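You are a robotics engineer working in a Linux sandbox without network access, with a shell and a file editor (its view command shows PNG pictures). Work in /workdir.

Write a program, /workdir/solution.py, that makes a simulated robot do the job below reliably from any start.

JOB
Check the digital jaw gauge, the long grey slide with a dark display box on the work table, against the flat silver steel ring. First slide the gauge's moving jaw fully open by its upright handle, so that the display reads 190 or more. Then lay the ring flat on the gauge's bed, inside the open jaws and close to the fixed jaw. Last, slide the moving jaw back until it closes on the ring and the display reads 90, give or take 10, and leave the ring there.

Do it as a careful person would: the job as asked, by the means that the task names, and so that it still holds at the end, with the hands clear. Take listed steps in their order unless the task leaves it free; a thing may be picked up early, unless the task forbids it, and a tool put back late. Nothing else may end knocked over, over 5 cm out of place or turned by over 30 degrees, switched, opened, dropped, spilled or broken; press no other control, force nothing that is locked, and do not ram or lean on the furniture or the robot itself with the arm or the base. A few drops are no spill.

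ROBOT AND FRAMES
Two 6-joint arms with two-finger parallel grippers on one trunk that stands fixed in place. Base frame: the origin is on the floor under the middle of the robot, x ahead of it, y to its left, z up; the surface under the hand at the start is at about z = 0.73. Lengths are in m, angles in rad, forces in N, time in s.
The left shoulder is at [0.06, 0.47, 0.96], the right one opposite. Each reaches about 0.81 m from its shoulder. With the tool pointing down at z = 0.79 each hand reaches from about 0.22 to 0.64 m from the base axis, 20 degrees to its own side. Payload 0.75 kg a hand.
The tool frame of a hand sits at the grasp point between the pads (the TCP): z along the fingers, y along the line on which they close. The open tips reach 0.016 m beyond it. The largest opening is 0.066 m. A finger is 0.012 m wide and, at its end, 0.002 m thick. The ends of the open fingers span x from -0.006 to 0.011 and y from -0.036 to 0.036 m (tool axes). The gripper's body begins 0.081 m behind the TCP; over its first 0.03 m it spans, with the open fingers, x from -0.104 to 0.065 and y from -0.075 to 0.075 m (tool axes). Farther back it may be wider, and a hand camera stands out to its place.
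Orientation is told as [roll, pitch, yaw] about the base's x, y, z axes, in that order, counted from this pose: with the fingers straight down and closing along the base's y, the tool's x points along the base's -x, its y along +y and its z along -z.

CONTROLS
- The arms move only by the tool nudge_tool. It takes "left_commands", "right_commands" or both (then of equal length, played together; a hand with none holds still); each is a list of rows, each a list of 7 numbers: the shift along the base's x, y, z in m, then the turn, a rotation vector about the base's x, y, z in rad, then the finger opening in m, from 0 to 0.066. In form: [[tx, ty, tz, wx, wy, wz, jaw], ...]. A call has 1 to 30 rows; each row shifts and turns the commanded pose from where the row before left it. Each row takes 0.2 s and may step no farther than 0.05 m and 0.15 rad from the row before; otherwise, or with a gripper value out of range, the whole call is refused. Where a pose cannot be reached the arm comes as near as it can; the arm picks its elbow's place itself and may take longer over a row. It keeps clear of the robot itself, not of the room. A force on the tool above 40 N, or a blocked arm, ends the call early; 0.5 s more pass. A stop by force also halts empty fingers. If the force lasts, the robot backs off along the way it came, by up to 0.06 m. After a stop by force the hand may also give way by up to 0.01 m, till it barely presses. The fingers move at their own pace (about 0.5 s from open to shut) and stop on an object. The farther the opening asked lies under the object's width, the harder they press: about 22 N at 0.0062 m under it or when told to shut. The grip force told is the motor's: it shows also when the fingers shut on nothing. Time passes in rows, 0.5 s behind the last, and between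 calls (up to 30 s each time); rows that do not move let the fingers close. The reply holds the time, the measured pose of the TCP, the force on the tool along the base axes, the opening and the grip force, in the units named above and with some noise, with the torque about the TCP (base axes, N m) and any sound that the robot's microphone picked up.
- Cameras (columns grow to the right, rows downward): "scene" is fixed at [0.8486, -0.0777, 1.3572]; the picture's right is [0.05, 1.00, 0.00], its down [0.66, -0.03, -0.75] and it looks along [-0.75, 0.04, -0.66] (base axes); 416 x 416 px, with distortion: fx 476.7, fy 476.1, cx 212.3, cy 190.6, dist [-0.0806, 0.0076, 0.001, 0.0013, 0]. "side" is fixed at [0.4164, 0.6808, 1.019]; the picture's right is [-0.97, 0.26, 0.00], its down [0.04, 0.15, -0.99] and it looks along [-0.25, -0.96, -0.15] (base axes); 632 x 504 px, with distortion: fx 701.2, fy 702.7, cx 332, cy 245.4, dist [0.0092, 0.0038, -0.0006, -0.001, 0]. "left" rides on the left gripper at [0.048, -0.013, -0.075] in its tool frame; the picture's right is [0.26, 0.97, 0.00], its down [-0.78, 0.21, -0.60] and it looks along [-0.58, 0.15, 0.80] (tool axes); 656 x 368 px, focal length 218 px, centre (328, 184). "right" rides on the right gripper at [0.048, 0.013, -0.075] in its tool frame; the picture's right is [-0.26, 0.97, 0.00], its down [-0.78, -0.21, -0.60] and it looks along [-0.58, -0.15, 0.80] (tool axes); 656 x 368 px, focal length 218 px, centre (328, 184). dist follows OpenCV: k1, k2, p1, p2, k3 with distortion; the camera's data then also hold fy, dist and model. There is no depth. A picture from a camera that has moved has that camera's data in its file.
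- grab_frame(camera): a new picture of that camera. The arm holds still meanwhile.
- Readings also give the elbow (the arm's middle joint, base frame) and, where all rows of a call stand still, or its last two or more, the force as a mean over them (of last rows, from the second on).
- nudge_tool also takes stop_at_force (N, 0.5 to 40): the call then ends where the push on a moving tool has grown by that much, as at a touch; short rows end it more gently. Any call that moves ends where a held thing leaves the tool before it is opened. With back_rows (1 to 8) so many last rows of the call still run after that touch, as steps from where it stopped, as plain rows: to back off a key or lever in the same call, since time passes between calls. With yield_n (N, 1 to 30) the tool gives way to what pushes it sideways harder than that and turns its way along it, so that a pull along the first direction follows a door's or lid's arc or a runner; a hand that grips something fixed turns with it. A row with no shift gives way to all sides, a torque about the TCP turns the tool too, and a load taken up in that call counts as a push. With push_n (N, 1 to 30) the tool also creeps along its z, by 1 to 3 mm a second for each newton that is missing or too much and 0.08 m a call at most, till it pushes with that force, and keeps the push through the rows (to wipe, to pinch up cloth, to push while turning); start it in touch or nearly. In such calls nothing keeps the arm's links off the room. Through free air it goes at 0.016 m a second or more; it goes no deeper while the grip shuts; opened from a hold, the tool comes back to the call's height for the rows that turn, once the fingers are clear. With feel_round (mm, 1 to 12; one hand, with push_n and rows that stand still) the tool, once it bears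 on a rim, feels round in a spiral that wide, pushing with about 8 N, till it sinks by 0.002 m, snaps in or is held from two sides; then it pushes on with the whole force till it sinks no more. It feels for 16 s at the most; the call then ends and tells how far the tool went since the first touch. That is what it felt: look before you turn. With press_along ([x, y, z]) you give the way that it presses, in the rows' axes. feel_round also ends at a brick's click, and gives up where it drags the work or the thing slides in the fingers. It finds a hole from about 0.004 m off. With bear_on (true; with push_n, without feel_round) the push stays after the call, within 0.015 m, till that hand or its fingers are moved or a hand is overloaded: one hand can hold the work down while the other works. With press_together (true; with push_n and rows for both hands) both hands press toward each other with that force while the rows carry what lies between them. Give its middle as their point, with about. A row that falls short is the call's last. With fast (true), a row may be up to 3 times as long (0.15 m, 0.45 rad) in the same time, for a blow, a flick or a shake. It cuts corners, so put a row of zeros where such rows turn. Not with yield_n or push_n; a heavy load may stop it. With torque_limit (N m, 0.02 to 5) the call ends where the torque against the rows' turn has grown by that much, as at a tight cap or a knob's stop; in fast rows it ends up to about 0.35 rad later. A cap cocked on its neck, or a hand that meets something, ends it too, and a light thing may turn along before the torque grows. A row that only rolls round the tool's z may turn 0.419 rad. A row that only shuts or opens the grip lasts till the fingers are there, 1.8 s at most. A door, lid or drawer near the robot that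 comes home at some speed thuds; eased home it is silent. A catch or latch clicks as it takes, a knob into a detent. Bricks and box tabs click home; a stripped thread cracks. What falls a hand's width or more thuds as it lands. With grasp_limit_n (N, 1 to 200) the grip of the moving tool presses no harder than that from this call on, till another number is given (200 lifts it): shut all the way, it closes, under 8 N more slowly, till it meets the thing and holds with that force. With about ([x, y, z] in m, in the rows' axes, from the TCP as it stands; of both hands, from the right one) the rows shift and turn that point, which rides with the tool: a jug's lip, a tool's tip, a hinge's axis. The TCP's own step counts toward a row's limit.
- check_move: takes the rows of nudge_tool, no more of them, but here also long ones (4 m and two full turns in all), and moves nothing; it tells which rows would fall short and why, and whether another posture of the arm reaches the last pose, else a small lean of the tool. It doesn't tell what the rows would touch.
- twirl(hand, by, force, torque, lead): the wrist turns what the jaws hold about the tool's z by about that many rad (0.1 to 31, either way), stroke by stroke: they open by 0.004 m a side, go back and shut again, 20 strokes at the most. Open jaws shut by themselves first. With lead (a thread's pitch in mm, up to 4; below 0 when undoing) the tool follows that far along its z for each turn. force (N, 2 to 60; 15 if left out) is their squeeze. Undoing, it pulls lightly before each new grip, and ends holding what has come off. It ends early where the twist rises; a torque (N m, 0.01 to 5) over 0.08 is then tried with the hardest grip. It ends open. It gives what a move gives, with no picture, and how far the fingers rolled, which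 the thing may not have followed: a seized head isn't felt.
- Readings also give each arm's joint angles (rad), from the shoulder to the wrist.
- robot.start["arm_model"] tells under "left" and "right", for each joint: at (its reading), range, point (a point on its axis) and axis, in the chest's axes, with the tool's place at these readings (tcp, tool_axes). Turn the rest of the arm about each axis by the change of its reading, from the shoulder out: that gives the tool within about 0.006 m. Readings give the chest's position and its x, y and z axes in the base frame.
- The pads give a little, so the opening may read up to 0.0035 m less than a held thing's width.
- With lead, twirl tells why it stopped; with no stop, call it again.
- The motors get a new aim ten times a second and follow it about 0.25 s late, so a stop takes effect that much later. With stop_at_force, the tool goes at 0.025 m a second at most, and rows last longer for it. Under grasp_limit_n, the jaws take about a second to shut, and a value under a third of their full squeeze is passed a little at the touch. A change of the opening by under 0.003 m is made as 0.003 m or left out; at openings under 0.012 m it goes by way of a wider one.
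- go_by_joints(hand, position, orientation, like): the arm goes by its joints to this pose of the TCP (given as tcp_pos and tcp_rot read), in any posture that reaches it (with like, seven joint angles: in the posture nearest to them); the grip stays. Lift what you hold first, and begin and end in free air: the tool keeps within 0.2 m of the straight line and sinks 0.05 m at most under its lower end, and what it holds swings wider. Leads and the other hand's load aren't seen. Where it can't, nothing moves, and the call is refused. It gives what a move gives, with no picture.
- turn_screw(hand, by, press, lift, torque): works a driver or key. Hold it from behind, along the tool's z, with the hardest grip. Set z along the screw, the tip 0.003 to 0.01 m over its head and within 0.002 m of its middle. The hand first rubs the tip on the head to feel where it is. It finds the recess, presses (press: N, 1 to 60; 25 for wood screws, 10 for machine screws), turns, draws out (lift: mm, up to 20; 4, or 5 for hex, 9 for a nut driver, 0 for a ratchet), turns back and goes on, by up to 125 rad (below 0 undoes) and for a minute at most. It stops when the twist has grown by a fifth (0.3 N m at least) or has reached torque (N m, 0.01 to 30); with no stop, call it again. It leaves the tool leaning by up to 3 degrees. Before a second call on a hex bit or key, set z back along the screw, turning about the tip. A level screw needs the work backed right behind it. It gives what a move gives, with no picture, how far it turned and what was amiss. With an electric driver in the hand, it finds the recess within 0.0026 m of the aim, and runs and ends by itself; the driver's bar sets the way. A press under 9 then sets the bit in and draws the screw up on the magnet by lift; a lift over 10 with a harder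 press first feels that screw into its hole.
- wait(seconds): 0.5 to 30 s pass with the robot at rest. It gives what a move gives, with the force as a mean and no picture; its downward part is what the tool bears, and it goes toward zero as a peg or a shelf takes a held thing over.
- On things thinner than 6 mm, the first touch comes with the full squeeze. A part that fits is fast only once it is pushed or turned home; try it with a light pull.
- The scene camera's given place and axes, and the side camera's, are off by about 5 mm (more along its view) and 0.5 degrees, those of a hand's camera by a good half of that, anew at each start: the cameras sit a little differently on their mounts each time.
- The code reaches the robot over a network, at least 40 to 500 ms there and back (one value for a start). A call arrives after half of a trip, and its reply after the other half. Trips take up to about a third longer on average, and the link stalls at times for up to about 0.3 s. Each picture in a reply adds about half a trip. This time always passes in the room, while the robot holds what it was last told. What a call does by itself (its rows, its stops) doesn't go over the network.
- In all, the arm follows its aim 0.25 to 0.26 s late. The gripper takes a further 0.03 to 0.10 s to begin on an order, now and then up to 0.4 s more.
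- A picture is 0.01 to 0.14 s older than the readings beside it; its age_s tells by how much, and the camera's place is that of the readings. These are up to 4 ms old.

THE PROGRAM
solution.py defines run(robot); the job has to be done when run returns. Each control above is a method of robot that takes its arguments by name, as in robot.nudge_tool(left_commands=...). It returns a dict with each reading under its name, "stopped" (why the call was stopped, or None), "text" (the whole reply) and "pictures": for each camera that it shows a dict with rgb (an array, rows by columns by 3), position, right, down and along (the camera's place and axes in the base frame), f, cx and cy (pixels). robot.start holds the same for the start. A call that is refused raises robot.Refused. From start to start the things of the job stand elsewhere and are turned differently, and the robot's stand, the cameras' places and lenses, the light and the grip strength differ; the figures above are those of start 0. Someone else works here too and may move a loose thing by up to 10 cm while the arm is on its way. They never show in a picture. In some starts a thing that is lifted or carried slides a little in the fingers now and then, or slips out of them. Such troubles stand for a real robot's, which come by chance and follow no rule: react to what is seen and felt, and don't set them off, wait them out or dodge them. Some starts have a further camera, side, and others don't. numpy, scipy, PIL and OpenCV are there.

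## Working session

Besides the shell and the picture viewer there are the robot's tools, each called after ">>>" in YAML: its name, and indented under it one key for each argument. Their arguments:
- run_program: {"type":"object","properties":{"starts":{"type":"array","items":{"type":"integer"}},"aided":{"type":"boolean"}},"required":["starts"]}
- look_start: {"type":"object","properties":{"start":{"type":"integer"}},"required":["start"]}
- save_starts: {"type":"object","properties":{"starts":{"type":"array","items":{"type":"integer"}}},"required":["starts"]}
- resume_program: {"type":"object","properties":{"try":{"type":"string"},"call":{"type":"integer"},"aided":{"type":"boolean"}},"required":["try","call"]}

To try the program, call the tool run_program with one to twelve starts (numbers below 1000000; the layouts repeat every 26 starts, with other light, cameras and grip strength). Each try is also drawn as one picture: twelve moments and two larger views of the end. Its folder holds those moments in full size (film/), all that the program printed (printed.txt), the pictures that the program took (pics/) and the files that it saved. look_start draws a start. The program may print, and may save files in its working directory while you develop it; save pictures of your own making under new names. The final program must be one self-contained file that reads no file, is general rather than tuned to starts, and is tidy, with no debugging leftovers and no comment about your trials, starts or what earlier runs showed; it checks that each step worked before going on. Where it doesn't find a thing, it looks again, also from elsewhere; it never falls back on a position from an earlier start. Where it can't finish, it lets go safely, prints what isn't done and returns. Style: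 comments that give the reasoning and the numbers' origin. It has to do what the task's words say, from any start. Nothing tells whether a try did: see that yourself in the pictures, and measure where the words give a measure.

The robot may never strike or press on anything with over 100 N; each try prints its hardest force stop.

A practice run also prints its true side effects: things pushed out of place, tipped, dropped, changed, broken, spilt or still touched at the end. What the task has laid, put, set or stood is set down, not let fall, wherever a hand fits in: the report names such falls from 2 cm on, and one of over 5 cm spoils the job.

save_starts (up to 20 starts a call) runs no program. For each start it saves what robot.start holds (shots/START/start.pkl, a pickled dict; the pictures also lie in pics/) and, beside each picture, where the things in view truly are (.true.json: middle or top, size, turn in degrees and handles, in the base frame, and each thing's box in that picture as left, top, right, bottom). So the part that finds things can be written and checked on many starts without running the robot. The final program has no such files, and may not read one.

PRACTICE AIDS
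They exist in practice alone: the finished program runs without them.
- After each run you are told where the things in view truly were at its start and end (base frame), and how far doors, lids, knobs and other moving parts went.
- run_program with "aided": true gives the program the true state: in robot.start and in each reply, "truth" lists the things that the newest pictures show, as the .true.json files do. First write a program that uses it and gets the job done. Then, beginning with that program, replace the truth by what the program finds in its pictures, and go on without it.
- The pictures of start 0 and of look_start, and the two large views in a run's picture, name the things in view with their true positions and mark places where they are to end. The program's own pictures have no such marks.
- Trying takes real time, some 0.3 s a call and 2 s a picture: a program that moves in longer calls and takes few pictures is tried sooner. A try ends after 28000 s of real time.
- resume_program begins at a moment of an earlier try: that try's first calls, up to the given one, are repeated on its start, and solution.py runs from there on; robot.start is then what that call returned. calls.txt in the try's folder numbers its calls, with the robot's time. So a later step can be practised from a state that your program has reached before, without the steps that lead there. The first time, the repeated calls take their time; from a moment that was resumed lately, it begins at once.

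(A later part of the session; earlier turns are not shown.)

```bash
cd /workdir && sed -n 1,420p solution.py
```

```text
"""Check the jaw gauge against the ring: open the jaw, lay the ring on the bed, close the jaw.

The arms are soft and their readings are degrees off, so nothing is done blind: the outlines of
the gauge and the ring are fitted to the pictures, and that tells where each hand truly is.
Lengths are in m and angles in rad.
"""
from collections import namedtuple
from contextlib import suppress

import cv2
import numpy as np
from scipy.ndimage import maximum_filter
from scipy.spatial.transform import Rotation

UP = np.array([0.0, 0.0, 1.0])
TABLE = 0.73  # height of the work table, from the task
SLAB = (-0.5, 0.177, -1, 1, 0.773, 0.833)  # x, y, z ranges of the plate under the arms; it overhangs the table

# The gauge, measured in pictures. Its frame: origin on the bed at the middle of the fixed jaw's
# face, u the way the jaw opens, v towards the display box, z up. Boxes are (u0, u1, v0, v1, z0, z1).
BED_HEIGHT = 0.022
BED = (-0.023, 0.2745, -0.055, 0.0545, -BED_HEIGHT, 0.0)
FIXED_JAW = (-0.0238, 0.0, -0.0395, 0.0395, 0.0, 0.0475)
MOVING_JAW = (0.0008, 0.0248, -0.0395, 0.0395, 0.0, 0.0475)  # with the jaws shut
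DISPLAY_BOX = (-0.0238, 0.1045, 0.056, 0.0995, -BED_HEIGHT, 0.063)
DISPLAY = (0.0154, 0.0856, 0.064, 0.092, 0.0644, 0.0644)
RULER = (-0.0095, 0.2107, -0.055, -0.041, 0.0, 0.0)
KNOB_U, KNOB_RADIUS, KNOB_Z, STEM_RADIUS = 0.0174, 0.0133, (0.069, 0.083), 0.0058
FULL_GAP = 0.2  # the slide's travel; the display shows the gap in mm

# The ring: 90 mm across, as the task has it; bore and height measured in pictures.
RING_OUTER, RING_INNER, RING_HEIGHT = 0.045, 0.025, 0.018
RING_CHAMFER = 0.0004  # so much smaller its top face looks
RING_MASS = 0.62  # kg, for that volume of steel

# A finger in the tool frame, y counted outwards from half the opening: the corners of its
# outline as the hand's camera sees it, and two convex bodies that cover the whole of it.
FINGER_OUTLINE = np.array([[0.0158, 0.017, -0.02], [0.0084, 0.0005, 0.0163],
                           [-0.0015, 0.0003, 0.016], [-0.0201, 0.0053, -0.035]])
FINGER_BODIES = (
    np.vstack([FINGER_OUTLINE[1:3], [[0.019, 0.024, -0.036], [0.02, 0.003, -0.04],
                                     [-0.03, 0.008, -0.062], [-0.03, 0.025, -0.062]]]),
    np.array([[x, y, z] for y in (0.003, 0.026) for x, z in (
        (0.018, -0.036), (0.029, -0.047), (0.028, -0.058), (0.018, -0.075),
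        (-0.025, -0.065), (-0.025, -0.09))]))


# ---------------------------------------------------------------------------------- geometry

def unit(v):
    return v / np.maximum(np.linalg.norm(v, axis=-1, keepdims=True), 1e-12)


def bearing(v):
    return np.arctan2(v[..., 1], v[..., 0])


def turn(vector):
    return Rotation.from_rotvec(vector).as_matrix()


def turn_vector(matrix):
    return Rotation.from_matrix(matrix).as_rotvec()


def tipped(normal):
    """The least turn that takes the vertical to this normal."""
    return turn(unit(np.cross(UP, normal)) * np.arccos(np.clip(normal[2], -1, 1)))


class Pose(namedtuple("Pose", "p R")):
    """A place and three axes (the columns of R)."""

    def out(self, points):
        return np.asarray(points) @ self.R.T + self.p

    def into(self, points):
        return (np.asarray(points) - self.p) @ self.R

    def times(self, other):
        return Pose(self.out(other.p), self.R @ other.R)

    def inverse(self):
        return Pose(-self.p @ self.R, self.R.T)

    def shifted(self, by):
        return Pose(self.p + by, self.R)

    def apart(self, other):
        """Distance and angle to another pose."""
        return np.linalg.norm(self.p - other.p), np.linalg.norm(turn_vector(self.R.T @ other.R))


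# ---------------------------------------------------------------------------------- outlines
# An outline is an array with a row for each point on an edge: place (3), direction (3), tone
# (+1 if the edge is brighter on its left, -1 if darker, 0 if unknown, as on bare metal) and
# whether it slides with the moving jaw.

Solid = namedtuple("Solid", "foot z0 z1 tone slides")  # an upright prism on a convex foot


def block(box, tone, u=0.0, slides=0):
    u0, u1, v0, v1, z0, z1 = box
    return Solid(np.array([[u0, v0], [u1, v0], [u1, v1], [u0, v1]]) + [u, 0], z0, z1, tone, slides)


def circle(radius, count):
    angles = (np.arange(count) + 0.5) * 2 * np.pi / count
    return radius * np.c_[np.cos(angles), np.sin(angles), np.zeros(count)]


def gauge_solids(gap):
    """The gauge's parts; with no gap given, only those that stand still."""
    solids = [block(BED, 0), block(FIXED_JAW, 0), block(DISPLAY_BOX, -1)]
    if gap is not None:
        middle = [gap + KNOB_U, 0]
        solids += [block(MOVING_JAW, 0, gap, 1),
                   Solid(circle(1.02 * KNOB_RADIUS, 16)[:, :2] + middle, *KNOB_Z, -1, 1),
                   Solid(circle(1.08 * STEM_RADIUS, 8)[:, :2] + middle, MOVING_JAW[5], KNOB_Z[0], -1, 1)]
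    return solids


def faces(solid):
    """Outward normals and offsets of the sides, the top and the bottom."""
    way = unit(np.roll(solid.foot, -1, 0) - solid.foot)
    sides = np.c_[way[:, 1], -way[:, 0], np.zeros(len(way))]
    return np.vstack([sides, UP, -UP]), np.r_[(sides[:, :2] * solid.foot).sum(1), solid.z1, -solid.z0]


def hidden(points, eye, solids):
    """Which points lie behind the solids. These are taken 1 mm smaller, to spare their own edges."""
    behind = np.zeros(len(points), bool)
    for solid in solids:
        normals, offsets = faces(solid)
        a, b = points @ normals.T - offsets + 0.001, normals @ eye - offsets + 0.001
        with np.errstate(all="ignore"):
            t = a / (a - b)
        enter = np.where(a > 0, np.where(b < a, t, np.inf), 0).max(1)
        behind |= enter < np.where((a <= 0) & (b > 0), t, 1).min(1)
    return behind


def edge(a, b, tone, slides=0, step=0.004):
    count = max(1, round(np.linalg.norm(b - a) / step))
    along = (np.arange(count)[:, None] + 0.5) / count
    return np.hstack([a + along * (b - a), np.tile(np.r_[unit(b - a), tone, slides], (count, 1))])


def top_edges(solid, step=0.004):
    corners = np.c_[solid.foot, np.full(len(solid.foot), solid.z1)]
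    return [edge(a, b, solid.tone, solid.slides, step) for a, b in zip(corners, np.roll(corners, -1, 0))]


def solid_edges(solid, eye):
    """A solid's silhouette; on metal also the edges between faces, which shine differently."""
    normals, offsets = faces(solid)
    front, n = normals @ eye > offsets, len(solid.foot)
    low, high = (np.c_[solid.foot, np.full(n, z)] for z in (solid.z0, solid.z1))
    edges = []
    for i in range(n):
        j = (i + 1) % n
        for a, b, left, right in ((high[i], high[j], n, i), (low[i], low[j], i, n + 1), (low[j], high[j], i, j)):
            if front[left] != front[right] or (front[left] and solid.tone == 0):
                edges.append(edge(a, b, solid.tone if front[left] else -solid.tone, solid.slides))
    return edges


def placed(outline, pose):
    return np.hstack([pose.out(outline[:, :3]), outline[:, 3:6] @ pose.R.T, outline[:, 6:]])


def gauge_outline(gauge, gap, eye):
    """The edges of the gauge that can be seen from eye."""
    eye, solids = gauge.into(eye), gauge_solids(gap)
    outline = np.vstack([e for s in solids for e in solid_edges(s, eye)]
                        + top_edges(block(DISPLAY, 1)) + top_edges(block(RULER, 1)))
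    return placed(outline[~hidden(outline[:, :3], eye, solids)], gauge)


def round_edge(radius, z, tone, count):
    points = circle(radius, count)
    return np.hstack([points + z * UP, unit(np.cross(UP, points)), np.tile([tone, 0], (count, 1))])


def ring_outline(ring, eye, tone):
    """The ring's edges seen from eye; its frame lies in the middle of its top face.

    Against the table the top is the brighter (tone 1); against the bed it may be either (0).
    """
    eye = ring.into(eye)
    outer, inner = round_edge(RING_OUTER, -RING_HEIGHT, 0, 32), round_edge(RING_INNER, -RING_HEIGHT, 0, 20)
    # The lower edges show where the outer wall faces the eye, and through the bore.
    facing = (unit(outer[:, :2]) * (eye - outer[:, :3])[:, :2]).sum(1) > 0.15 * eye[2]
    at_top = inner[:, :3] + (eye - inner[:, :3]) * RING_HEIGHT / (eye[2] + RING_HEIGHT)
    through = np.linalg.norm(at_top[:, :2], axis=1) < RING_INNER - 0.003
    return placed(np.vstack([round_edge(RING_OUTER - RING_CHAMFER, 0, tone, 72),
                             round_edge(RING_INNER, 0, -tone, 56), outer[facing], inner[through]]), ring)


def ring_solid(ring):
    return Solid((circle(RING_OUTER + 0.004, 16) + ring.p)[:, :2], ring.p[2] - RING_HEIGHT, ring.p[2], 0, 0)


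def finger_points(points, opening, side):
    return (points + [0, opening / 2, 0]) * [1, side, 1]


def finger_outline(opening):
    edges = []
    for side in (1, -1):
        corners = finger_points(FINGER_OUTLINE, opening, side)
        edges += [edge(a, b, -side, step=0.002) for a, b in zip(corners, corners[1:])]
    return np.vstack(edges)


# ---------------------------------------------------------------------------------- pictures

def camera_pose(picture):
    axes = np.array([picture[k] for k in ("right", "down", "along")], float).T
    return Pose(np.array(picture["position"], float), Rotation.from_matrix(axes).as_matrix())


def slopes_of(tone, blur):
    """The tone's gradient, scaled so that on an edge it equals the edge's contrast."""
    down, right = np.gradient(cv2.GaussianBlur(tone, (0, 0), blur))
    return np.stack([right, down], -1) * np.float32(2.5 * np.hypot(blur, 0.8))


def edginess(slope, normal, tone):
    """1 on a clear edge of this direction and tone, about 0 on plain or random ground.

    A contrast of 7 % counts half: more than grain, less than metal against metal.
    """
    across = slope[..., 0] * normal[..., 0] + slope[..., 1] * normal[..., 1]
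    total = slope[..., 0] ** 2 + slope[..., 1] ** 2
    score = (2 * across ** 2 - total) / (total + 0.07 ** 2)
    return np.where(across * tone < 0, -0.5 * np.abs(score), score)


class View:
    """A picture, the pose of its camera, and a mask of the pixels that nothing known covers."""

    def __init__(self, picture, pose):
        self.pose, self.dist = pose, picture.get("dist")
        self.focal = np.array([picture["f"], picture.get("fy", picture["f"])])
        self.centre = np.array([picture["cx"], picture["cy"]]) - 0.5
        # Logarithms make contrast independent of the light; blue against red lifts steel off wood.
        log = np.log(picture["rgb"].astype(np.float32) + 20)
        self.tone = log.mean(2) + 0.8 * (log[..., 2] - log[..., 0])
        self.slopes = {blur: slopes_of(self.tone, blur) for blur in (0.9, 1.5, 2.5)}
        self.clear = np.zeros(self.tone.shape, np.uint8)
        self.clear[3:-3, 3:-3] = 1

    def project(self, points):
        q = self.pose.into(points)
        xy = q[..., :2] / np.maximum(q[..., 2:], 1e-3)
        if self.dist is not None:
            k1, k2, p1, p2, k3 = self.dist
            x, y = xy[..., 0], xy[..., 1]
            r = np.minimum(x * x + y * y, 1.0)
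            radial = 1 + r * (k1 + r * (k2 + r * k3))
            xy = np.stack([x * radial + 2 * p1 * x * y + p2 * (r + 2 * x * x),
                           y * radial + 2 * p2 * x * y + p1 * (r + 2 * y * y)], -1)
        return np.where(q[..., 2:] > 0.005, np.clip(xy * self.focal + self.centre, -9e3, 9e3), -1e4)

    def index(self, pixels):
        height, width = self.clear.shape
        return (np.clip(pixels[..., 1] + 0.5, 0, height - 1).astype(int),
                np.clip(pixels[..., 0] + 0.5, 0, width - 1).astype(int))

    def shows(self, points):
        return self.clear[self.index(self.project(points))] > 0

    def normals(self, points, ways):
        along = unit(self.project(points + 1e-4 * ways) - self.project(points))
        return np.stack([along[..., 1], -along[..., 0]], -1)

    def cover(self, points):
        """Leaves out the pixels of a convex body, and 5 more round it."""
        pixels = self.project(points)
        pixels = pixels[pixels[:, 0] > -1e4]
        if len(pixels) > 2:
            hull = cv2.convexHull(pixels.round().astype(np.int32))
            cv2.fillConvexPoly(self.clear, hull, 0)
            cv2.polylines(self.clear, [hull], True, 0, 10)

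    def sample(self, image, pixels):
        pixels = pixels.astype(np.float32)
        return cv2.remap(image, pixels[..., 0], pixels[..., 1], cv2.INTER_LINEAR, borderMode=cv2.BORDER_REPLICATE)

    def match(self, points, ways, tones, reach):
        """For each point: pixel, normal, distance to the best edge across it, and that edge's worth."""
        pixels, normals = self.project(points), self.normals(points, ways)
        offsets = np.arange(-reach, reach + 0.1, 0.5)
        at = pixels[:, None] + offsets[:, None] * normals[:, None]
        slope, tones = self.sample(self.slopes[0.9], at), tones[:, None]
        across = (slope * normals[:, None]).sum(-1)
        strength = np.where(tones == 0, np.abs(across), across * tones)
        worth = np.clip(edginess(slope, normals[:, None], tones), 0, 1) * self.clear[self.index(at)]
        worth[:, 1:-1] *= (strength[:, 1:-1] >= strength[:, :-2]) & (strength[:, 1:-1] > strength[:, 2:])
        worth[:, [0, -1]] = 0
        merit = worth * np.sqrt(np.clip(strength, 0, 0.6)) * np.exp(-(offsets / reach) ** 2)
        i, k = np.arange(len(points)), np.clip(merit.argmax(1), 1, len(offsets) - 2)
        a, b, c = strength[i, k - 1], strength[i, k], strength[i, k + 1]
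        between = np.clip(0.5 * (c - a) / np.maximum(2 * b - a - c, 1e-6), -0.5, 0.5)
        return pixels, normals, offsets[k] + 0.5 * between, worth[i, k]


# motion: how the outline had to be moved; slide: how far its sliding part had to go besides;
# hits: for each point in view, how well it lies on an edge (0 to 1).
Fit = namedtuple("Fit", "motion slide hits")


def fit(view, outline, pivot, doubt, slide_way=np.zeros(3)):
    """Lays an outline on a picture's edges.

    doubt holds the standard deviations of the shift (3), the turn about pivot (3) and the slide.
    Random trials within it find the right basin; least squares on the edges then finishes.
    """
    doubt = np.maximum(doubt, 1e-6)
    random = np.random.default_rng(0)
    few = outline[::max(1, len(outline) // 150)]
    normals = view.normals(few[:, :3], few[:, 3:6])

    def moved(rows, x):
        points = rows[:, :3] - pivot + x[:, 6, None, None] * rows[:, 7:] * slide_way
        return points @ turn(x[:, 3:6]).transpose(0, 2, 1) + pivot + x[:, None, :3]

    def scores(x, blur):
        at = view.index(view.project(moved(few, x)))
        score = edginess(view.slopes[blur][at], normals, few[:, 6]) * view.clear[at]
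        return score.mean(1) - 0.003 * ((x / doubt) ** 2).sum(1)

    trials = random.normal(size=(3000, 7)) * doubt
    trials = trials[np.argsort(-scores(trials, 2.5))[:40]]
    for share, blur in ((0.3, 2.5), (0.15, 1.5), (0.07, 1.5)):
        near = trials[:, None] + random.normal(size=(len(trials), 30, 7)) * doubt * share
        near[:, 0] = trials
        score = scores(near.reshape(-1, 7), blur).reshape(len(trials), -1)
        order = np.argsort(-score.max(1))[:len(trials) // 2]
        trials = near[order, score[order].argmax(1)]

    best, best_merit = None, -np.inf
    for x in np.vstack([trials, np.zeros(7)]):
        for reach in (7, 5, 4, 3, 2.5, 2.5):  # pixels
            points = moved(outline, x + np.vstack([np.zeros(7), 1e-5 * np.eye(7)]))
            pixels, across, miss, worth = view.match(
                points[0], outline[:, 3:6] @ turn(x[3:6]).T, outline[:, 6], reach)
            rates = ((view.project(points[1:]) - pixels) * across).sum(-1).T / 1e-5
            step = np.zeros(7)
            for _ in range(3):
                # Neighbouring points err together, so each counts as if 2 pixels uncertain.
                weight = worth / (1 + ((miss - rates @ step) / (0.35 * reach)) ** 2) / 2.0 ** 2
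                firmness = rates.T @ (weight[:, None] * rates) + np.diag(doubt ** -2)
                step = np.linalg.solve(firmness, rates.T @ (weight * miss) - x / doubt ** 2)
            x = x + step
        # An edge is hit within 1.5 pixels or, from close by, within the 1 mm that it is rounded off.
        slack = np.maximum(1.5, 0.001 * view.focal[0] / np.linalg.norm(points[0] - view.pose.p, axis=1))
        hits = np.where(view.shows(points[0]), worth * np.exp(-((miss - rates @ step) / slack) ** 2), np.nan)
        merit = np.nansum(hits - 0.25) - 0.5 * ((x / doubt) ** 2).sum()
        if merit > best_merit:
            motion = Pose(pivot + x[:3] - turn(x[3:6]) @ pivot, turn(x[3:6]))
            best, best_merit = Fit(motion, x[6], hits), merit
    return best


def quality(hits, least):
    """The share of an outline that lies on edges; with fewer than least points in view it falls."""
    return np.nansum(hits) / max(np.isfinite(hits).sum(), least)


def sweep(view, outline, height, yaws, count):
    """Tries a level outline all over the table, in views from above; gives the best poses."""
    cell, pad = 0.003, 110
    xs, ys = np.arange(0.05, 0.85, cell), np.arange(-0.8, 0.8, cell)  # all that the arms can reach
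    x, y = np.meshgrid(xs, ys)
    levels, level_of = np.unique(outline[:, 2], return_inverse=True)
    plans = []
    for z in levels:
        pixels = view.project(np.stack([x, y, np.full(x.shape, height + z)], -1))
        plans.append(slopes_of(view.sample(view.tone, pixels), 1.0) * view.clear[view.index(pixels)][..., None])
    # Points of one straight edge share their map of scores.
    _, firsts, kind_of = np.unique(outline[:, 2:7].round(6), axis=0, return_index=True, return_inverse=True)
    best, best_yaw = np.full(x.shape, -np.inf), np.zeros(x.shape)
    for yaw in yaws:
        rows = placed(outline, Pose(np.zeros(3), turn(yaw * UP)))
        total = np.zeros(x.shape, np.float32)
        for kind, first in enumerate(firsts):
            left = np.cross(UP, rows[first, 3:6]).astype(np.float32)
            score = np.pad(edginess(plans[level_of[first]], left, np.float32(rows[first, 6])), pad)
            for i, j in (rows[kind_of.ravel() == kind, :2] / cell).round().astype(int) + pad:
                total += score[j:j + len(ys), i:i + len(xs)]
        best_yaw[total > best] = yaw
        best = np.maximum(best, total)
    peaks = np.argwhere((best == maximum_filter(best, 15)) & (best > 0))
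    peaks = sorted(peaks, key=lambda at: -best[tuple(at)])[:count]
    return [Pose(np.array([xs[i], ys[j], height]), turn(best_yaw[j, i] * UP)) for j, i in peaks]


def find_gauge(view):
    """The gauge anywhere in a view, as (quality, pose). It stands level on the table."""
    marks = np.vstack([e for box in (BED, DISPLAY) for e in top_edges(block(box, 1), 0.012)]
                      + top_edges(block(DISPLAY_BOX[:5] + DISPLAY[5:], -1), 0.02))
    best = 0.0, None
    for pose in sweep(view, marks, TABLE + BED_HEIGHT, np.radians(np.arange(0, 360, 4)), 4):
        found = fit(view, gauge_outline(pose, None, view.pose.p), pose.out([0.1, 0.03, 0]),
                    np.array([0.006, 0.006, 0.006, 0.015, 0.015, 0.04, 0]))
        if quality(found.hits, 150) > best[0]:
            p, axes = found.motion.times(pose)
            best = quality(found.hits, 150), Pose(np.r_[p[:2], pose.p[2]], turn(bearing(axes[:, 0]) * UP))
    return best


def find_gap(view, gauge):
    """The opening of the jaws at which the moving jaw best meets a view's edges, as (quality, gap)."""
    def worth(gap):
        rows = gauge_outline(gauge, gap, view.pose.p)
        rows = rows[rows[:, 7] > 0]
        at = view.index(view.project(rows[:, :3]))
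        normals = view.normals(rows[:, :3], rows[:, 3:6])
```

```bash
cd /workdir && sed -n 420,900p solution.py
```

```text
        normals = view.normals(rows[:, :3], rows[:, 3:6])
        return np.mean(edginess(view.slopes[0.9][at], normals, rows[:, 6]) * view.clear[at])

    return max((worth(gap), gap) for gap in np.arange(0, FULL_GAP + 0.001, 0.002))


def lies_on_bed(ring, gauge):
    """Whether the ring is level, within 6 degrees, and at the bed's height, within 6 mm."""
    u, v, z = gauge.into(ring.p)
    return BED[0] < u < BED[1] and BED[2] < v < BED[3] and abs(z - RING_HEIGHT) < 0.006 and ring.R[2, 2] > np.cos(0.1)


def settled(ring, gauge, eye):
    """A ring that is seen about level on the display box, the bed or the table lies exactly so.

    A picture tells the way to it far better than the distance, so it is moved along the line of sight.
    """
    for u0, u1, v0, v1, _, top in (DISPLAY_BOX, BED, (-9, 9, -9, 9, -9, -BED_HEIGHT)):
        height = gauge.p[2] + top + RING_HEIGHT
        place = eye + (ring.p - eye) * (height - eye[2]) / (ring.p[2] - eye[2])
        u, v, _ = gauge.into(place)
        if u0 < u < u1 and v0 < v < v1 and abs(ring.p[2] - height) < 0.015 and ring.R[2, 2] > np.cos(0.1):
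            return Pose(place, np.eye(3))
    return ring


def fit_ring(view, ring, gauge, gap, shift, tilt):
    """The ring near a given pose, as (quality, pose); shift and tilt tell how far off that may be."""
    u, v, z = gauge.into(ring.p)
    over_bed = BED[0] < u < BED[1] + RING_OUTER and abs(v) < BED[3] + RING_OUTER and z > 0.005
    outline = ring_outline(ring, view.pose.p, 0 if over_bed else 1)
    behind = (hidden(gauge.into(outline[:, :3]), gauge.into(view.pose.p), gauge_solids(gap))
              | hidden(outline[:, :3], view.pose.p, [block(SLAB, 0)]))
    if behind.mean() > 0.7:
        return 0.0, ring
    found = fit(view, outline[~behind], ring.p, np.r_[shift * np.ones(3), tilt, tilt, 0, 0])
    hits = np.full(len(outline), np.nan)
    hits[~behind] = found.hits
    p, axes = found.motion.times(ring)
    # Other round things match one circle, so the worse of the top's two counts.
    return min(quality(hits[:72], 40), quality(hits[72:128], 28)), Pose(p, tipped(axes[:, 2]))


def find_ring(view, gauge, gap):
    """The ring anywhere on the table or the bed, or fallen onto the display box, as (quality, pose)."""
    marks = np.vstack([round_edge(RING_OUTER, 0, 1, 24), round_edge(RING_INNER, 0, -1, 24)])
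    guesses = sweep(view, marks, TABLE + RING_HEIGHT, [0.0], 4)
    # On the gauge it shows little contrast and the jaws hide a part, so all places there are tried.
    places = [(u, v, 0) for v in (0, -0.02, -0.04) for u in np.arange(RING_OUTER, gap - RING_OUTER + 0.012, 0.018)]
    places += [(u, v, DISPLAY_BOX[5]) for v in (0.066, 0.086) for u in np.arange(*DISPLAY_BOX[:2], 0.018)]
    guesses += [Pose(gauge.out(place) + RING_HEIGHT * UP, np.eye(3)) for place in places]
    best = 0.0, None
    for guess in guesses:
        best = max(best, fit_ring(view, guess, gauge, gap, 0.005, 0.06), key=lambda found: found[0])
        if best[0] > 0.75:  # nothing else comes near that
            break
    return best


# ---------------------------------------------------------------------------------- arms

FULLY_OPEN = 0.066
HAND_DOWN = np.diag([-1.0, 1.0, -1.0])  # the tool's axes at roll, pitch and yaw 0
TCP = np.zeros(3)

# A joint comes to rest short of its aim: by DROOP under the arm's own weight, by FRICTION against
# the way it last turned, and by GIVE for each N m of load. Measured as aim less reading, from the
# shoulder to the wrist; each arm refines the first two as it moves.
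DROOP = np.array([0, -20, 3, 0, -7, 0]) / 1000
FRICTION = np.array([3, 21, 8, 3, 3, 4]) / 1000
GIVE = np.array([0, 1 / 180, 1 / 150, 0, 0, 0])

# The ring is near the payload. With it the shoulder can hold the arm anywhere, but raises it only
# up to a moment of 1.23 kg m (measured, with the masses in Arm.moment): about 0.52 m out.
LIFT_LIMIT = 1.21


class Setback(Exception):
    """A step did not work out."""


def hand_axes(yaw, lean):
    """Tool axes with the fingers leaning out of the vertical, about the line on which they close."""
    return Rotation.from_euler("yz", np.stack([-lean, yaw], -1)).as_matrix() @ HAND_DOWN


def difference(a, b):
    """The shift and the turn that take pose b to pose a."""
    return np.concatenate([a.p - b.p, turn_vector(a.R @ b.R.swapaxes(-1, -2))], -1)


class Arm:
    """One arm. Its poses are true ones: the readings plus joint offsets found with its camera."""

    def __init__(self, robot, name, both):
        self.robot, self.name, self.both = robot, name, both
        start, model = robot.start, robot.start["arm_model"][name]
        chest = Pose(np.array(start["chest position"]), turn(turn_vector(np.array(start["chest axes"]).T)))
        self.joints = [j for j, (low, high) in enumerate(model["range"]) if high > low]
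        self.at, self.limits, axes, points = (np.array(model[key])[self.joints]
                                              for key in ("at", "range", "axis", "point"))
        self.axes, self.points = unit(axes @ chest.R.T), chest.out(points)
        self.tool = chest.times(Pose(np.array(model["tcp"]), turn(turn_vector(np.array(model["tool_axes"]).T))))
        self.offsets, self.angles_when_seen = np.zeros(6), None
        self.droop, self.friction, self.way = DROOP, FRICTION, np.zeros(6)
        self.opening, self.lift_limit, self.shunned = FULLY_OPEN, LIFT_LIMIT, []
        self.load = None  # the ring's middle in the tool frame, while it hangs from the hand
        self.read(start)
        # The commanded pose is not told. It is summed up from the rows, and a guess after a stop.
        self.aim, self.aim_is_guess = self.forward(self.angles + DROOP / 2)[0], True

        picture = start["pictures"][name]
        self.given_mount = self.mount = self.pose.inverse().times(camera_pose(picture))
        self.brightest, self.mount_quality = 0, 0.0
        self.find_mount(picture)

    def find_mount(self, picture):
        """The camera sits some mm off its given place; the outline of the fully open fingers tells where.

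        They are black, and dark or coloured things behind them mislead. So each pixel is taken
        at its brightest, over all colours and pictures, until the whole outline shows.
        """
        if self.mount_quality > 0.9 or self.width < FULLY_OPEN - 0.001:
            return
        self.brightest = np.maximum(self.brightest, picture["rgb"].max(2, keepdims=True))
        view = View({**picture, "rgb": self.brightest.repeat(3, 2)}, self.given_mount)
        found = fit(view, finger_outline(FULLY_OPEN), view.pose.p,
                    np.array([0.003, 0.003, 0.004, 0.007, 0.007, 0.007, 0]))
        self.mount_quality = quality(found.hits, 40)
        if self.mount_quality > 0.45:
            self.mount = found.motion.inverse().times(self.given_mount)

    def forward(self, angles):
        """The tool's pose at these joint angles (one set or rows of them), and its Jacobian."""
        R, t, axes, points = np.broadcast_to(np.eye(3), angles.shape[:-1] + (3, 3)), 0, [], []
        for axis, point, change in zip(self.axes, self.points, (angles - self.at).T):
            axes.append(R @ axis)
            points.append(R @ point + t)
            R = R @ turn(np.multiply.outer(change, axis))
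            t = points[-1] - R @ point
        p = R @ self.tool.p + t
        rates = [np.concatenate([np.cross(axis, p - point), axis], -1) for axis, point in zip(axes, points)]
        return Pose(p, R @ self.tool.R), np.stack(rates, -1)

    def solve(self, pose, angles=None):
        """Joint angles for a pose (or rows of them) by Newton's method, and whether they reach it."""
        if angles is None:
            # Begin at the model's posture, swung round to face the pose and rolled to its yaw.
            swing = bearing(pose.p - self.points[0]) - bearing(self.tool.p - self.points[0])
            roll = bearing(pose.R[..., 1]) - bearing(self.tool.R[:, 1]) - swing
            angles = self.at + self.axes[:, 2] * np.stack([swing, *[0 * swing] * 4, roll], -1)
        for _ in range(25):
            now, rates = self.forward(angles)
            miss = difference(pose, now)
            if np.abs(miss).max() < 1e-6:
                break
            back = rates.swapaxes(-1, -2)
            step = np.linalg.solve(back @ rates + 1e-5 * np.eye(6), back @ miss[..., None])[..., 0]
            angles = angles + step / np.maximum(1, np.abs(step).max(-1, keepdims=True) / 0.3)
        return (angles + np.pi) % (2 * np.pi) - np.pi, np.abs(miss).max(-1) < 1e-4

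    def strain(self, poses, load=None):
        """What it costs to take these poses: about 1 where it gets awkward, endless out of reach.

        Near a straight elbow or wrist, joint friction reads as forces that trip the robot's stop.
        With a load given, the shoulder must also be able to raise it.
        Postures like one in which the arm has had a setback are shunned.
        """
        angles, reached = self.solve(poses)
        excess = -np.inf if load is None else self.moment(angles, load) - self.lift_limit
        cost = np.exp(np.minimum(excess / 0.02 + 4.2, 9))  # 1 with 0.085 kg m to spare
        angles = angles - self.offsets
        room = np.minimum(angles - self.limits[:, 0], self.limits[:, 1] - angles).min(-1)
        cost += (np.exp((0.7 - angles[..., 2]) / 0.15) + np.exp((0.45 - angles[..., 4]) / 0.15)
                 + np.exp((0.2 - room) / 0.08) + 0.2 * angles[..., 3] ** 2)
        cost += sum(3 * np.exp(-((angles - at) ** 2).sum(-1) / 0.4 ** 2) for at in self.shunned)
        return np.where(reached, cost, np.inf)

    def moment(self, angles, load):
        """The moment on the shoulder in kg m, with the ring at load in the tool frame.

        The arm is reckoned as 0.85 kg at the elbow and 1.32 kg at 0.13 m behind the TCP.
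        """
        pose, rates = self.forward(angles)
        outwards = (np.cross(rates[..., None, 3:, 1], UP) @ pose.R)[..., 0, :]
        lever = -rates[..., 2, 1]
        return (0.85 * (lever + rates[..., 2, 2]) + 1.32 * (lever - 0.13 * outwards[..., 2])
                + RING_MASS * (lever + outwards @ load))

    def bearable(self, path):
        """The path with the load kept farther out wherever the shoulder could not raise it."""
        path, shoulder = path.copy(), self.angles[1]
        for angles in path:
            if angles[1] < shoulder:
                rates = self.forward(angles)[1]
                outwards = np.linalg.solve(rates, np.r_[np.cross(rates[3:, 1], UP), 0, 0, 0])
                farther = angles + outwards * (shoulder - angles[1]) / outwards[1]
                if self.moment(farther, self.load) > self.lift_limit:
                    angles[:] = farther
            shoulder = angles[1]
        return path

    @property
    def pose(self):
        return self.forward(self.angles + self.offsets)[0]

    def read(self, reply):
        axes = Rotation.from_euler("xyz", reply[self.name + "_tcp_rot"]).as_matrix() @ HAND_DOWN
        self.angles = self.solve(Pose(np.array(reply[self.name + "_tcp_pos"]), axes),
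                                 np.array(reply[self.name + "_joint angles"])[self.joints])[0]
        self.width = reply[self.name + "_width"]
        self.force = np.linalg.norm(reply[self.name + "_wrist_force"])

    def take(self, reply):
        """Takes in the reply to a move; one that has ended early is a setback."""
        for arm in self.both:
            arm.read(reply)
            if reply["stopped"]:  # then the robot aims both hands at about where they are
                arm.aim, arm.aim_is_guess, arm.way = arm.forward(arm.angles)[0], True, np.zeros(6)
        if "out of reach" in reply["text"]:  # the rows from there on were left out
            self.aim, self.aim_is_guess = self.likely_aim(), True
        if reply["stopped"] or "out of reach" in reply["text"]:
            raise Setback(reply["stopped"] or f"the {self.name} arm has fallen short")

    def send(self, rows):
        for first in range(0, len(rows), 30):  # so many rows fit in a call
            commands = [[*map(float, row), self.opening] for row in rows[first:first + 30]]
            try:
                reply = self.robot.nudge_tool(**{self.name + "_commands": commands})
            except self.robot.Refused as refusal:
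                raise Setback(refusal) from refusal
            for row in np.array(commands):
                self.aim = Pose(self.aim.p + row[:3], turn(row[3:6]) @ self.aim.R)
            self.take(reply)

    def likely_aim(self):
        return self.forward(self.angles + self.lag(self.angles, self.way))[0]

    def fix_aim(self):
        """Makes the guess true by commanding it outright. Only for a hand in free air."""
        aim, like = self.likely_aim(), np.zeros(7)
        like[self.joints] = self.angles
        orientation = Rotation.from_matrix(aim.R @ HAND_DOWN).as_euler("xyz")
        with suppress(self.robot.Refused):
            reply = self.robot.go_by_joints(hand=self.name, position=aim.p.tolist(),
                                            orientation=orientation.tolist(), like=like.tolist())
            self.aim, self.aim_is_guess = aim, False
            self.take(reply)

    def set_opening(self, opening):
        """Moves the fingers, with the arm aimed at where it is: then it neither scrapes nor springs off."""
        self.way = np.zeros(6)
        self.follow(self.angles[None], False)
        self.opening = opening
        self.send(np.zeros((2, 6)))

    def lag(self, angles, way):
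        """By how much the joints stay short of their aim, having last turned this way."""
        weight = 0 if self.load is None else 9.81 * RING_MASS
        return self.droop + way * self.friction + GIVE * weight * self.forward(angles)[1][2]

    def follow(self, path, learn):
        """Takes the joints through rows of readings, aiming past them by their lag.

        Tells how far the hand has stayed from the path's end; a turn of 0.01 counts as 1 mm.
        """
        if self.load is not None:
            path = self.bearable(path)
        at, way, last, rows = self.angles, self.way, self.aim, []
        for angles in path:
            turns = np.abs(angles - at) > 0.001
            at, way = np.where(turns, angles, at), np.where(turns, np.sign(angles - at), way)
            aim = self.forward(angles + self.lag(angles, way))[0]
            row, last = difference(aim, last), aim
            # A row may be 0.05 m and 0.15 rad long.
            parts = 1 + int(max(np.linalg.norm(row[:3]) / 0.048, np.linalg.norm(row[3:]) / 0.145))
            rows += parts * [row / parts]
        reversed_, self.way = way * self.way < 0, way
        try:
            self.send(rows + [np.zeros(6)])
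        except Setback:
            if learn:  # in free air the posture is to blame
                self.shunned.append(self.angles)
            raise
        short = path[-1] - self.angles
        if learn and self.aim_is_guess:
            self.aim = self.likely_aim()
        elif learn:
            # Where a joint has turned about, half of what it fell short is put down to friction.
            # Under load the joints come to rest less evenly, so less is learnt from one move.
            short = np.clip(short, -0.02, 0.02) * (1 if self.load is None else 0.4)
            friction = np.clip(self.friction + reversed_ * way * short / 2, 0.5 * FRICTION, 2 * FRICTION)
            droop = self.droop + short - way * (friction - self.friction)
            # More than that is no droop but a touch, and aiming farther would only press harder.
            self.droop, self.friction = np.clip(droop, DROOP - 0.03, DROOP + 0.03), friction
        distance, angle = self.forward(self.angles)[0].apart(self.forward(path[-1])[0])
        return max(distance, angle / 10)

    def within_reach(self, pose):
        """The pose, drawn in towards the shoulder until the elbow is bent by 0.5 or as much as now."""
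        shifts = np.arange(0, 0.15, 0.002)[:, None] * unit((self.points[0] - pose.p) * [1, 1, 0])
        angles, reached = self.solve(Pose(pose.p + shifts, np.tile(pose.R, (len(shifts), 1, 1))))
        bent = angles[:, 2] >= min(0.5 + max(self.offsets[2], 0), self.angles[2] + self.offsets[2])
        return pose.shifted(shifts[np.argmax(reached & bent)])

    def line(self, first, goal, step, about):
        """Rows of joint angles that take the tool's point about straight from first to goal."""
        start = self.forward(first)[0]
        last, reached = self.solve(goal)
        if not reached:
            raise Setback(f"the {self.name} arm cannot reach")
        # The hand turns the way that the wrist's range allows, which may be the long way round.
        spin = (last - first)[[0, 5]] @ self.axes[[0, 5], 2] * UP
        rest = turn_vector(turn(-spin) @ goal.R @ start.R.T)
        shift = goal.out(about) - start.out(about)
        count = 1 + int(max(np.linalg.norm(shift), np.linalg.norm(spin + rest) / 5) / step)
        share = np.arange(1, count + 1)[:, None] / count
        axes = turn(share * spin) @ turn(share * rest) @ start.R
        poses = Pose(start.out(about) + share * shift - axes @ about, axes)
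        return self.solve(poses, first + share * (last - first))[0]

    def go(self, goal, step, within=0.008, about=TCP, touching=False):
        """Takes the tool's point about along a straight line, by step a row, to within so much of goal.

        A hand that is touching something is not corrected, as that would only press harder.
        """
        path = self.line(self.angles + self.offsets, goal, step, about) - self.offsets
        miss = self.follow(path, not touching)
        for _ in range(0 if touching else 3):
            if miss > within:
                miss = self.follow(path[-1:], True)

    def look(self):
        """A new picture from the hand, with the fingers left out."""
        picture = self.robot.grab_frame(camera=self.name)["pictures"][self.name]
        self.find_mount(picture)
        self.angles = self.solve(camera_pose(picture).times(self.given_mount.inverse()), self.angles)[0]
        pose = self.pose
        view = View(picture, pose.times(self.mount))
        for body in FINGER_BODIES:
            for side in (1, -1):
                view.cover(pose.out(finger_points(body, self.width, side)))
        return view

    def doubt(self):
        """How far the pose may be off, as a share of what the task gives: it grows with each move."""
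        if self.angles_when_seen is None:
            return 1.0
        return min(1.0, 0.3 + np.abs(self.angles - self.angles_when_seen).max())

    def correct(self, camera):
        """Takes up where the hand's camera has been seen to be."""
        true = camera.times(self.mount.inverse())
        weights = np.array([1, 1, 1, 0.2, 0.2, 0.2])
        for _ in range(3):
            pose, rates = self.forward(self.angles + self.offsets)
            rates = weights[:, None] * rates
            # Damped, lest a small error in a nearly straight arm be taken for a large offset.
            self.offsets = self.offsets + np.linalg.solve(
                rates.T @ rates + 0.03 ** 2 * np.eye(6), rates.T @ (weights * difference(true, pose)))
        self.angles_when_seen = self.angles


# ---------------------------------------------------------------------------------- grips

# Other work stands round the gauge, up to 0.135 m tall. Only its own strip of the table is clear.
SURROUNDINGS = ((-1, -0.07, -1, 1, -1, 0.113), (0.36, 1, -1, 1, -1, 0.113), (-1, 1, -1, -0.16, -1, 0.113))
SAFE_HEIGHT = 0.93  # of the TCP: 0.05 m between the fingertips and all that
PAD = np.array([0.003, 0.0, 0.007])  # tool frame: the middle of the part of the pads that grips the ring
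RING_OPENING = 0.045  # leaves 12 mm on each side of the ring's wall
# Gauge frame: clear table behind the display box and beside the open jaw, each near one shoulder.
HAVENS = np.array([[0.03, 0.175, 0.0], [0.24, 0.135, 0.0]])
CARRY_HEIGHT = DISPLAY_BOX[5] + 0.02  # of the ring's underside over the bed
UNWORKABLE = 25.0  # the cost of a grip that sinks some 15 mm into a thing


def hand_points(opening):
    """Points all over the fingers and the front of the gripper's body, at most 0.02 m apart."""
    blade = FINGER_BODIES[0]
    finger = np.vstack([np.unique((blade[:, None] + blade).reshape(-1, 3) / 2, axis=0), FINGER_BODIES[1]])
    x, y = np.meshgrid(np.linspace(-0.104, 0.065, 10), np.linspace(-0.075, 0.075, 9))
    body = np.stack([x.ravel(), y.ravel(), np.full(x.size, -0.081)], -1)
    return np.vstack([finger_points(finger, opening, 1), finger_points(finger, opening, -1), body])


def crowding(poses, opening, gauge, gap, knob):
    """What it costs that the hand comes near things: 3 for a touch, 0.4 for 16 mm of air."""
    def cost(points, box):
        low, high = np.reshape(box, (3, 2)).T
        beyond = np.maximum(low - points, points - high)
        distance = np.linalg.norm(np.maximum(beyond, 0), axis=-1) + np.minimum(beyond.max(-1), 0)
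        return 3 * np.exp(-distance.min(-1) / 0.008)

    points = poses.p[:, None] + hand_points(opening) @ poses.R.swapaxes(-1, -2)
    local = gauge.into(points)
    by_jaw = local - np.multiply.outer(gap, [1, 0, 0])[..., None, :]
    # The fingertips may come down on the bed, so its top is taken 10 mm lower.
    fixed = (BED[:5] + (-0.01,), FIXED_JAW, DISPLAY_BOX) + SURROUNDINGS
    handle = (KNOB_U - KNOB_RADIUS, KNOB_U + KNOB_RADIUS, -KNOB_RADIUS, KNOB_RADIUS, 0, KNOB_Z[1])
    # The robot refuses to go near its own plate, so that counts threefold.
    return (3 * cost(points, SLAB) + sum(cost(local, box) for box in fixed) + cost(by_jaw, MOVING_JAW)
            + (cost(by_jaw, handle) if knob else 0))


def backed(pose, by):
    """The pose drawn back along the fingers; what they point at stays in the camera's view."""
    return Pose(pose.p - np.asarray(by)[..., None] * pose.R[..., 2], pose.R)


def aloft(pose):
    """The pose drawn back to the safe height."""
    return backed(pose, np.maximum(0, SAFE_HEIGHT - pose.p[..., 2]) / -pose.R[..., 2, 2])


def parking(arm, inwards=0.0):
    """A pose in front of the arm's shoulder, out of the other's way; or swung in from there by an angle."""
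    swing = turn(-np.sign(arm.points[1, 1]) * inwards * UP)
    return Pose(arm.points[1] + swing @ [0.24, 0, 0.09], swing @ HAND_DOWN)


def knob_grip(gauge, gap, axes):
    knob = gauge.out(np.multiply.outer(gap, [1, 0, 0]) + [KNOB_U, 0, np.mean(KNOB_Z)])
    return Pose(knob - PAD[0] * axes[..., 0], axes)


def ring_grip(ring, axes, side):
    """One finger in the bore and one outside, with the ring towards side (+1 or -1) of the tool's y.

    The ring is wider than the hand opens. It hangs by the lever that the pads have on its wall,
    so the tips go down to 0.5 mm above its underside.
    """
    p = -side * (RING_OUTER + RING_INNER) / 2 * axes[..., 1] - axes @ PAD
    p[..., 2] = 0.0005 - RING_HEIGHT - (axes[..., 2, :] @ FINGER_OUTLINE[1:3].T).min(-1)
    return Pose(ring.out(p), ring.R @ axes)


def plan_stroke(arms, gauge, gap, goal):
    """The arm and the tool's axes for sliding the jaw, and the gap to which that grip can take it.

    The ends of the slide may lie at the edge of reach, so the fingers lean outwards,
    and where that is not enough, the other hand takes over on the way.
    """
    yaw, lean = (a.ravel() for a in np.meshgrid(np.radians(range(-100, 101, 10)), np.radians(range(0, 51, 5))))
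    gaps = np.linspace(gap, goal, 7)
    axes, all_gaps = np.repeat(hand_axes(yaw, lean), len(gaps), 0), np.tile(gaps, len(yaw))
    grips = knob_grip(gauge, all_gaps, axes)
    shared = (crowding(grips, FULLY_OPEN, gauge, all_gaps, False) + (np.repeat(lean, len(gaps)) / 0.7) ** 2
              + 0.3 * (axes[:, :, 0] @ gauge.R[:, 0]) ** 2)  # pads that face along the slide need no friction
    costs = np.concatenate([shared + arm.strain(grips) + 0.2 * arm.strain(aloft(grips)) for arm in arms])
    costs = costs.reshape(-1, len(gaps))
    up_to = np.maximum.accumulate(costs, 1)
    onwards = np.maximum.accumulate(costs[:, ::-1], 1)[:, ::-1]
    totals = up_to.min(0) + onwards.min(0)  # of two strokes, by the gap at which they meet
    totals[[0, -1]] = np.inf, up_to[:, -1].min()
    end = totals.argmin()
    if totals[end] > UNWORKABLE:
        raise Setback("the handle is out of reach")
    best = up_to[:, end].argmin()
    return arms[best // len(yaw)], axes[best % len(yaw) * len(gaps)], gaps[end]


# pick and place: the tool's axes in the ring's frame; to: where the ring goes; lifted: else it is slid.
Move = namedtuple("Move", "cost arm side pick place to lifted")


def plan_ring(arms, gauge, gap, ring, goal, haven):
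    """For stops from the ring to haven: the best slides to them, and the best carries on to goal.

    The ring is round, so the hand may turn it on the way; only the lean of the fingers has to stay.
    """
    yaw, lean = np.meshgrid(np.radians(range(-180, 180, 10)), np.radians(range(-25, 26, 5)))
    axes = hand_axes(yaw.ravel(), lean.ravel())
    leaning = (lean.ravel() / 0.3) ** 2
    # Beyond -10 and 20 degrees the pads have so little of the wall that a lifted ring turns between them.
    firm = np.abs(np.degrees(lean.ravel()) - 5) < 16
    picks, places = np.nonzero((lean.reshape(-1, 1) == lean.ravel()) & firm)
    way = (gauge.out(haven) - ring.p) * [1, 1, 0]
    stops = [ring.shifted(share * way) for share in np.linspace(0, 1, max(2, 1 + int(np.linalg.norm(way) / 0.03)))]

    carries, slides = [[] for _ in stops], [[] for _ in stops]
    for side in (1, -1):
```

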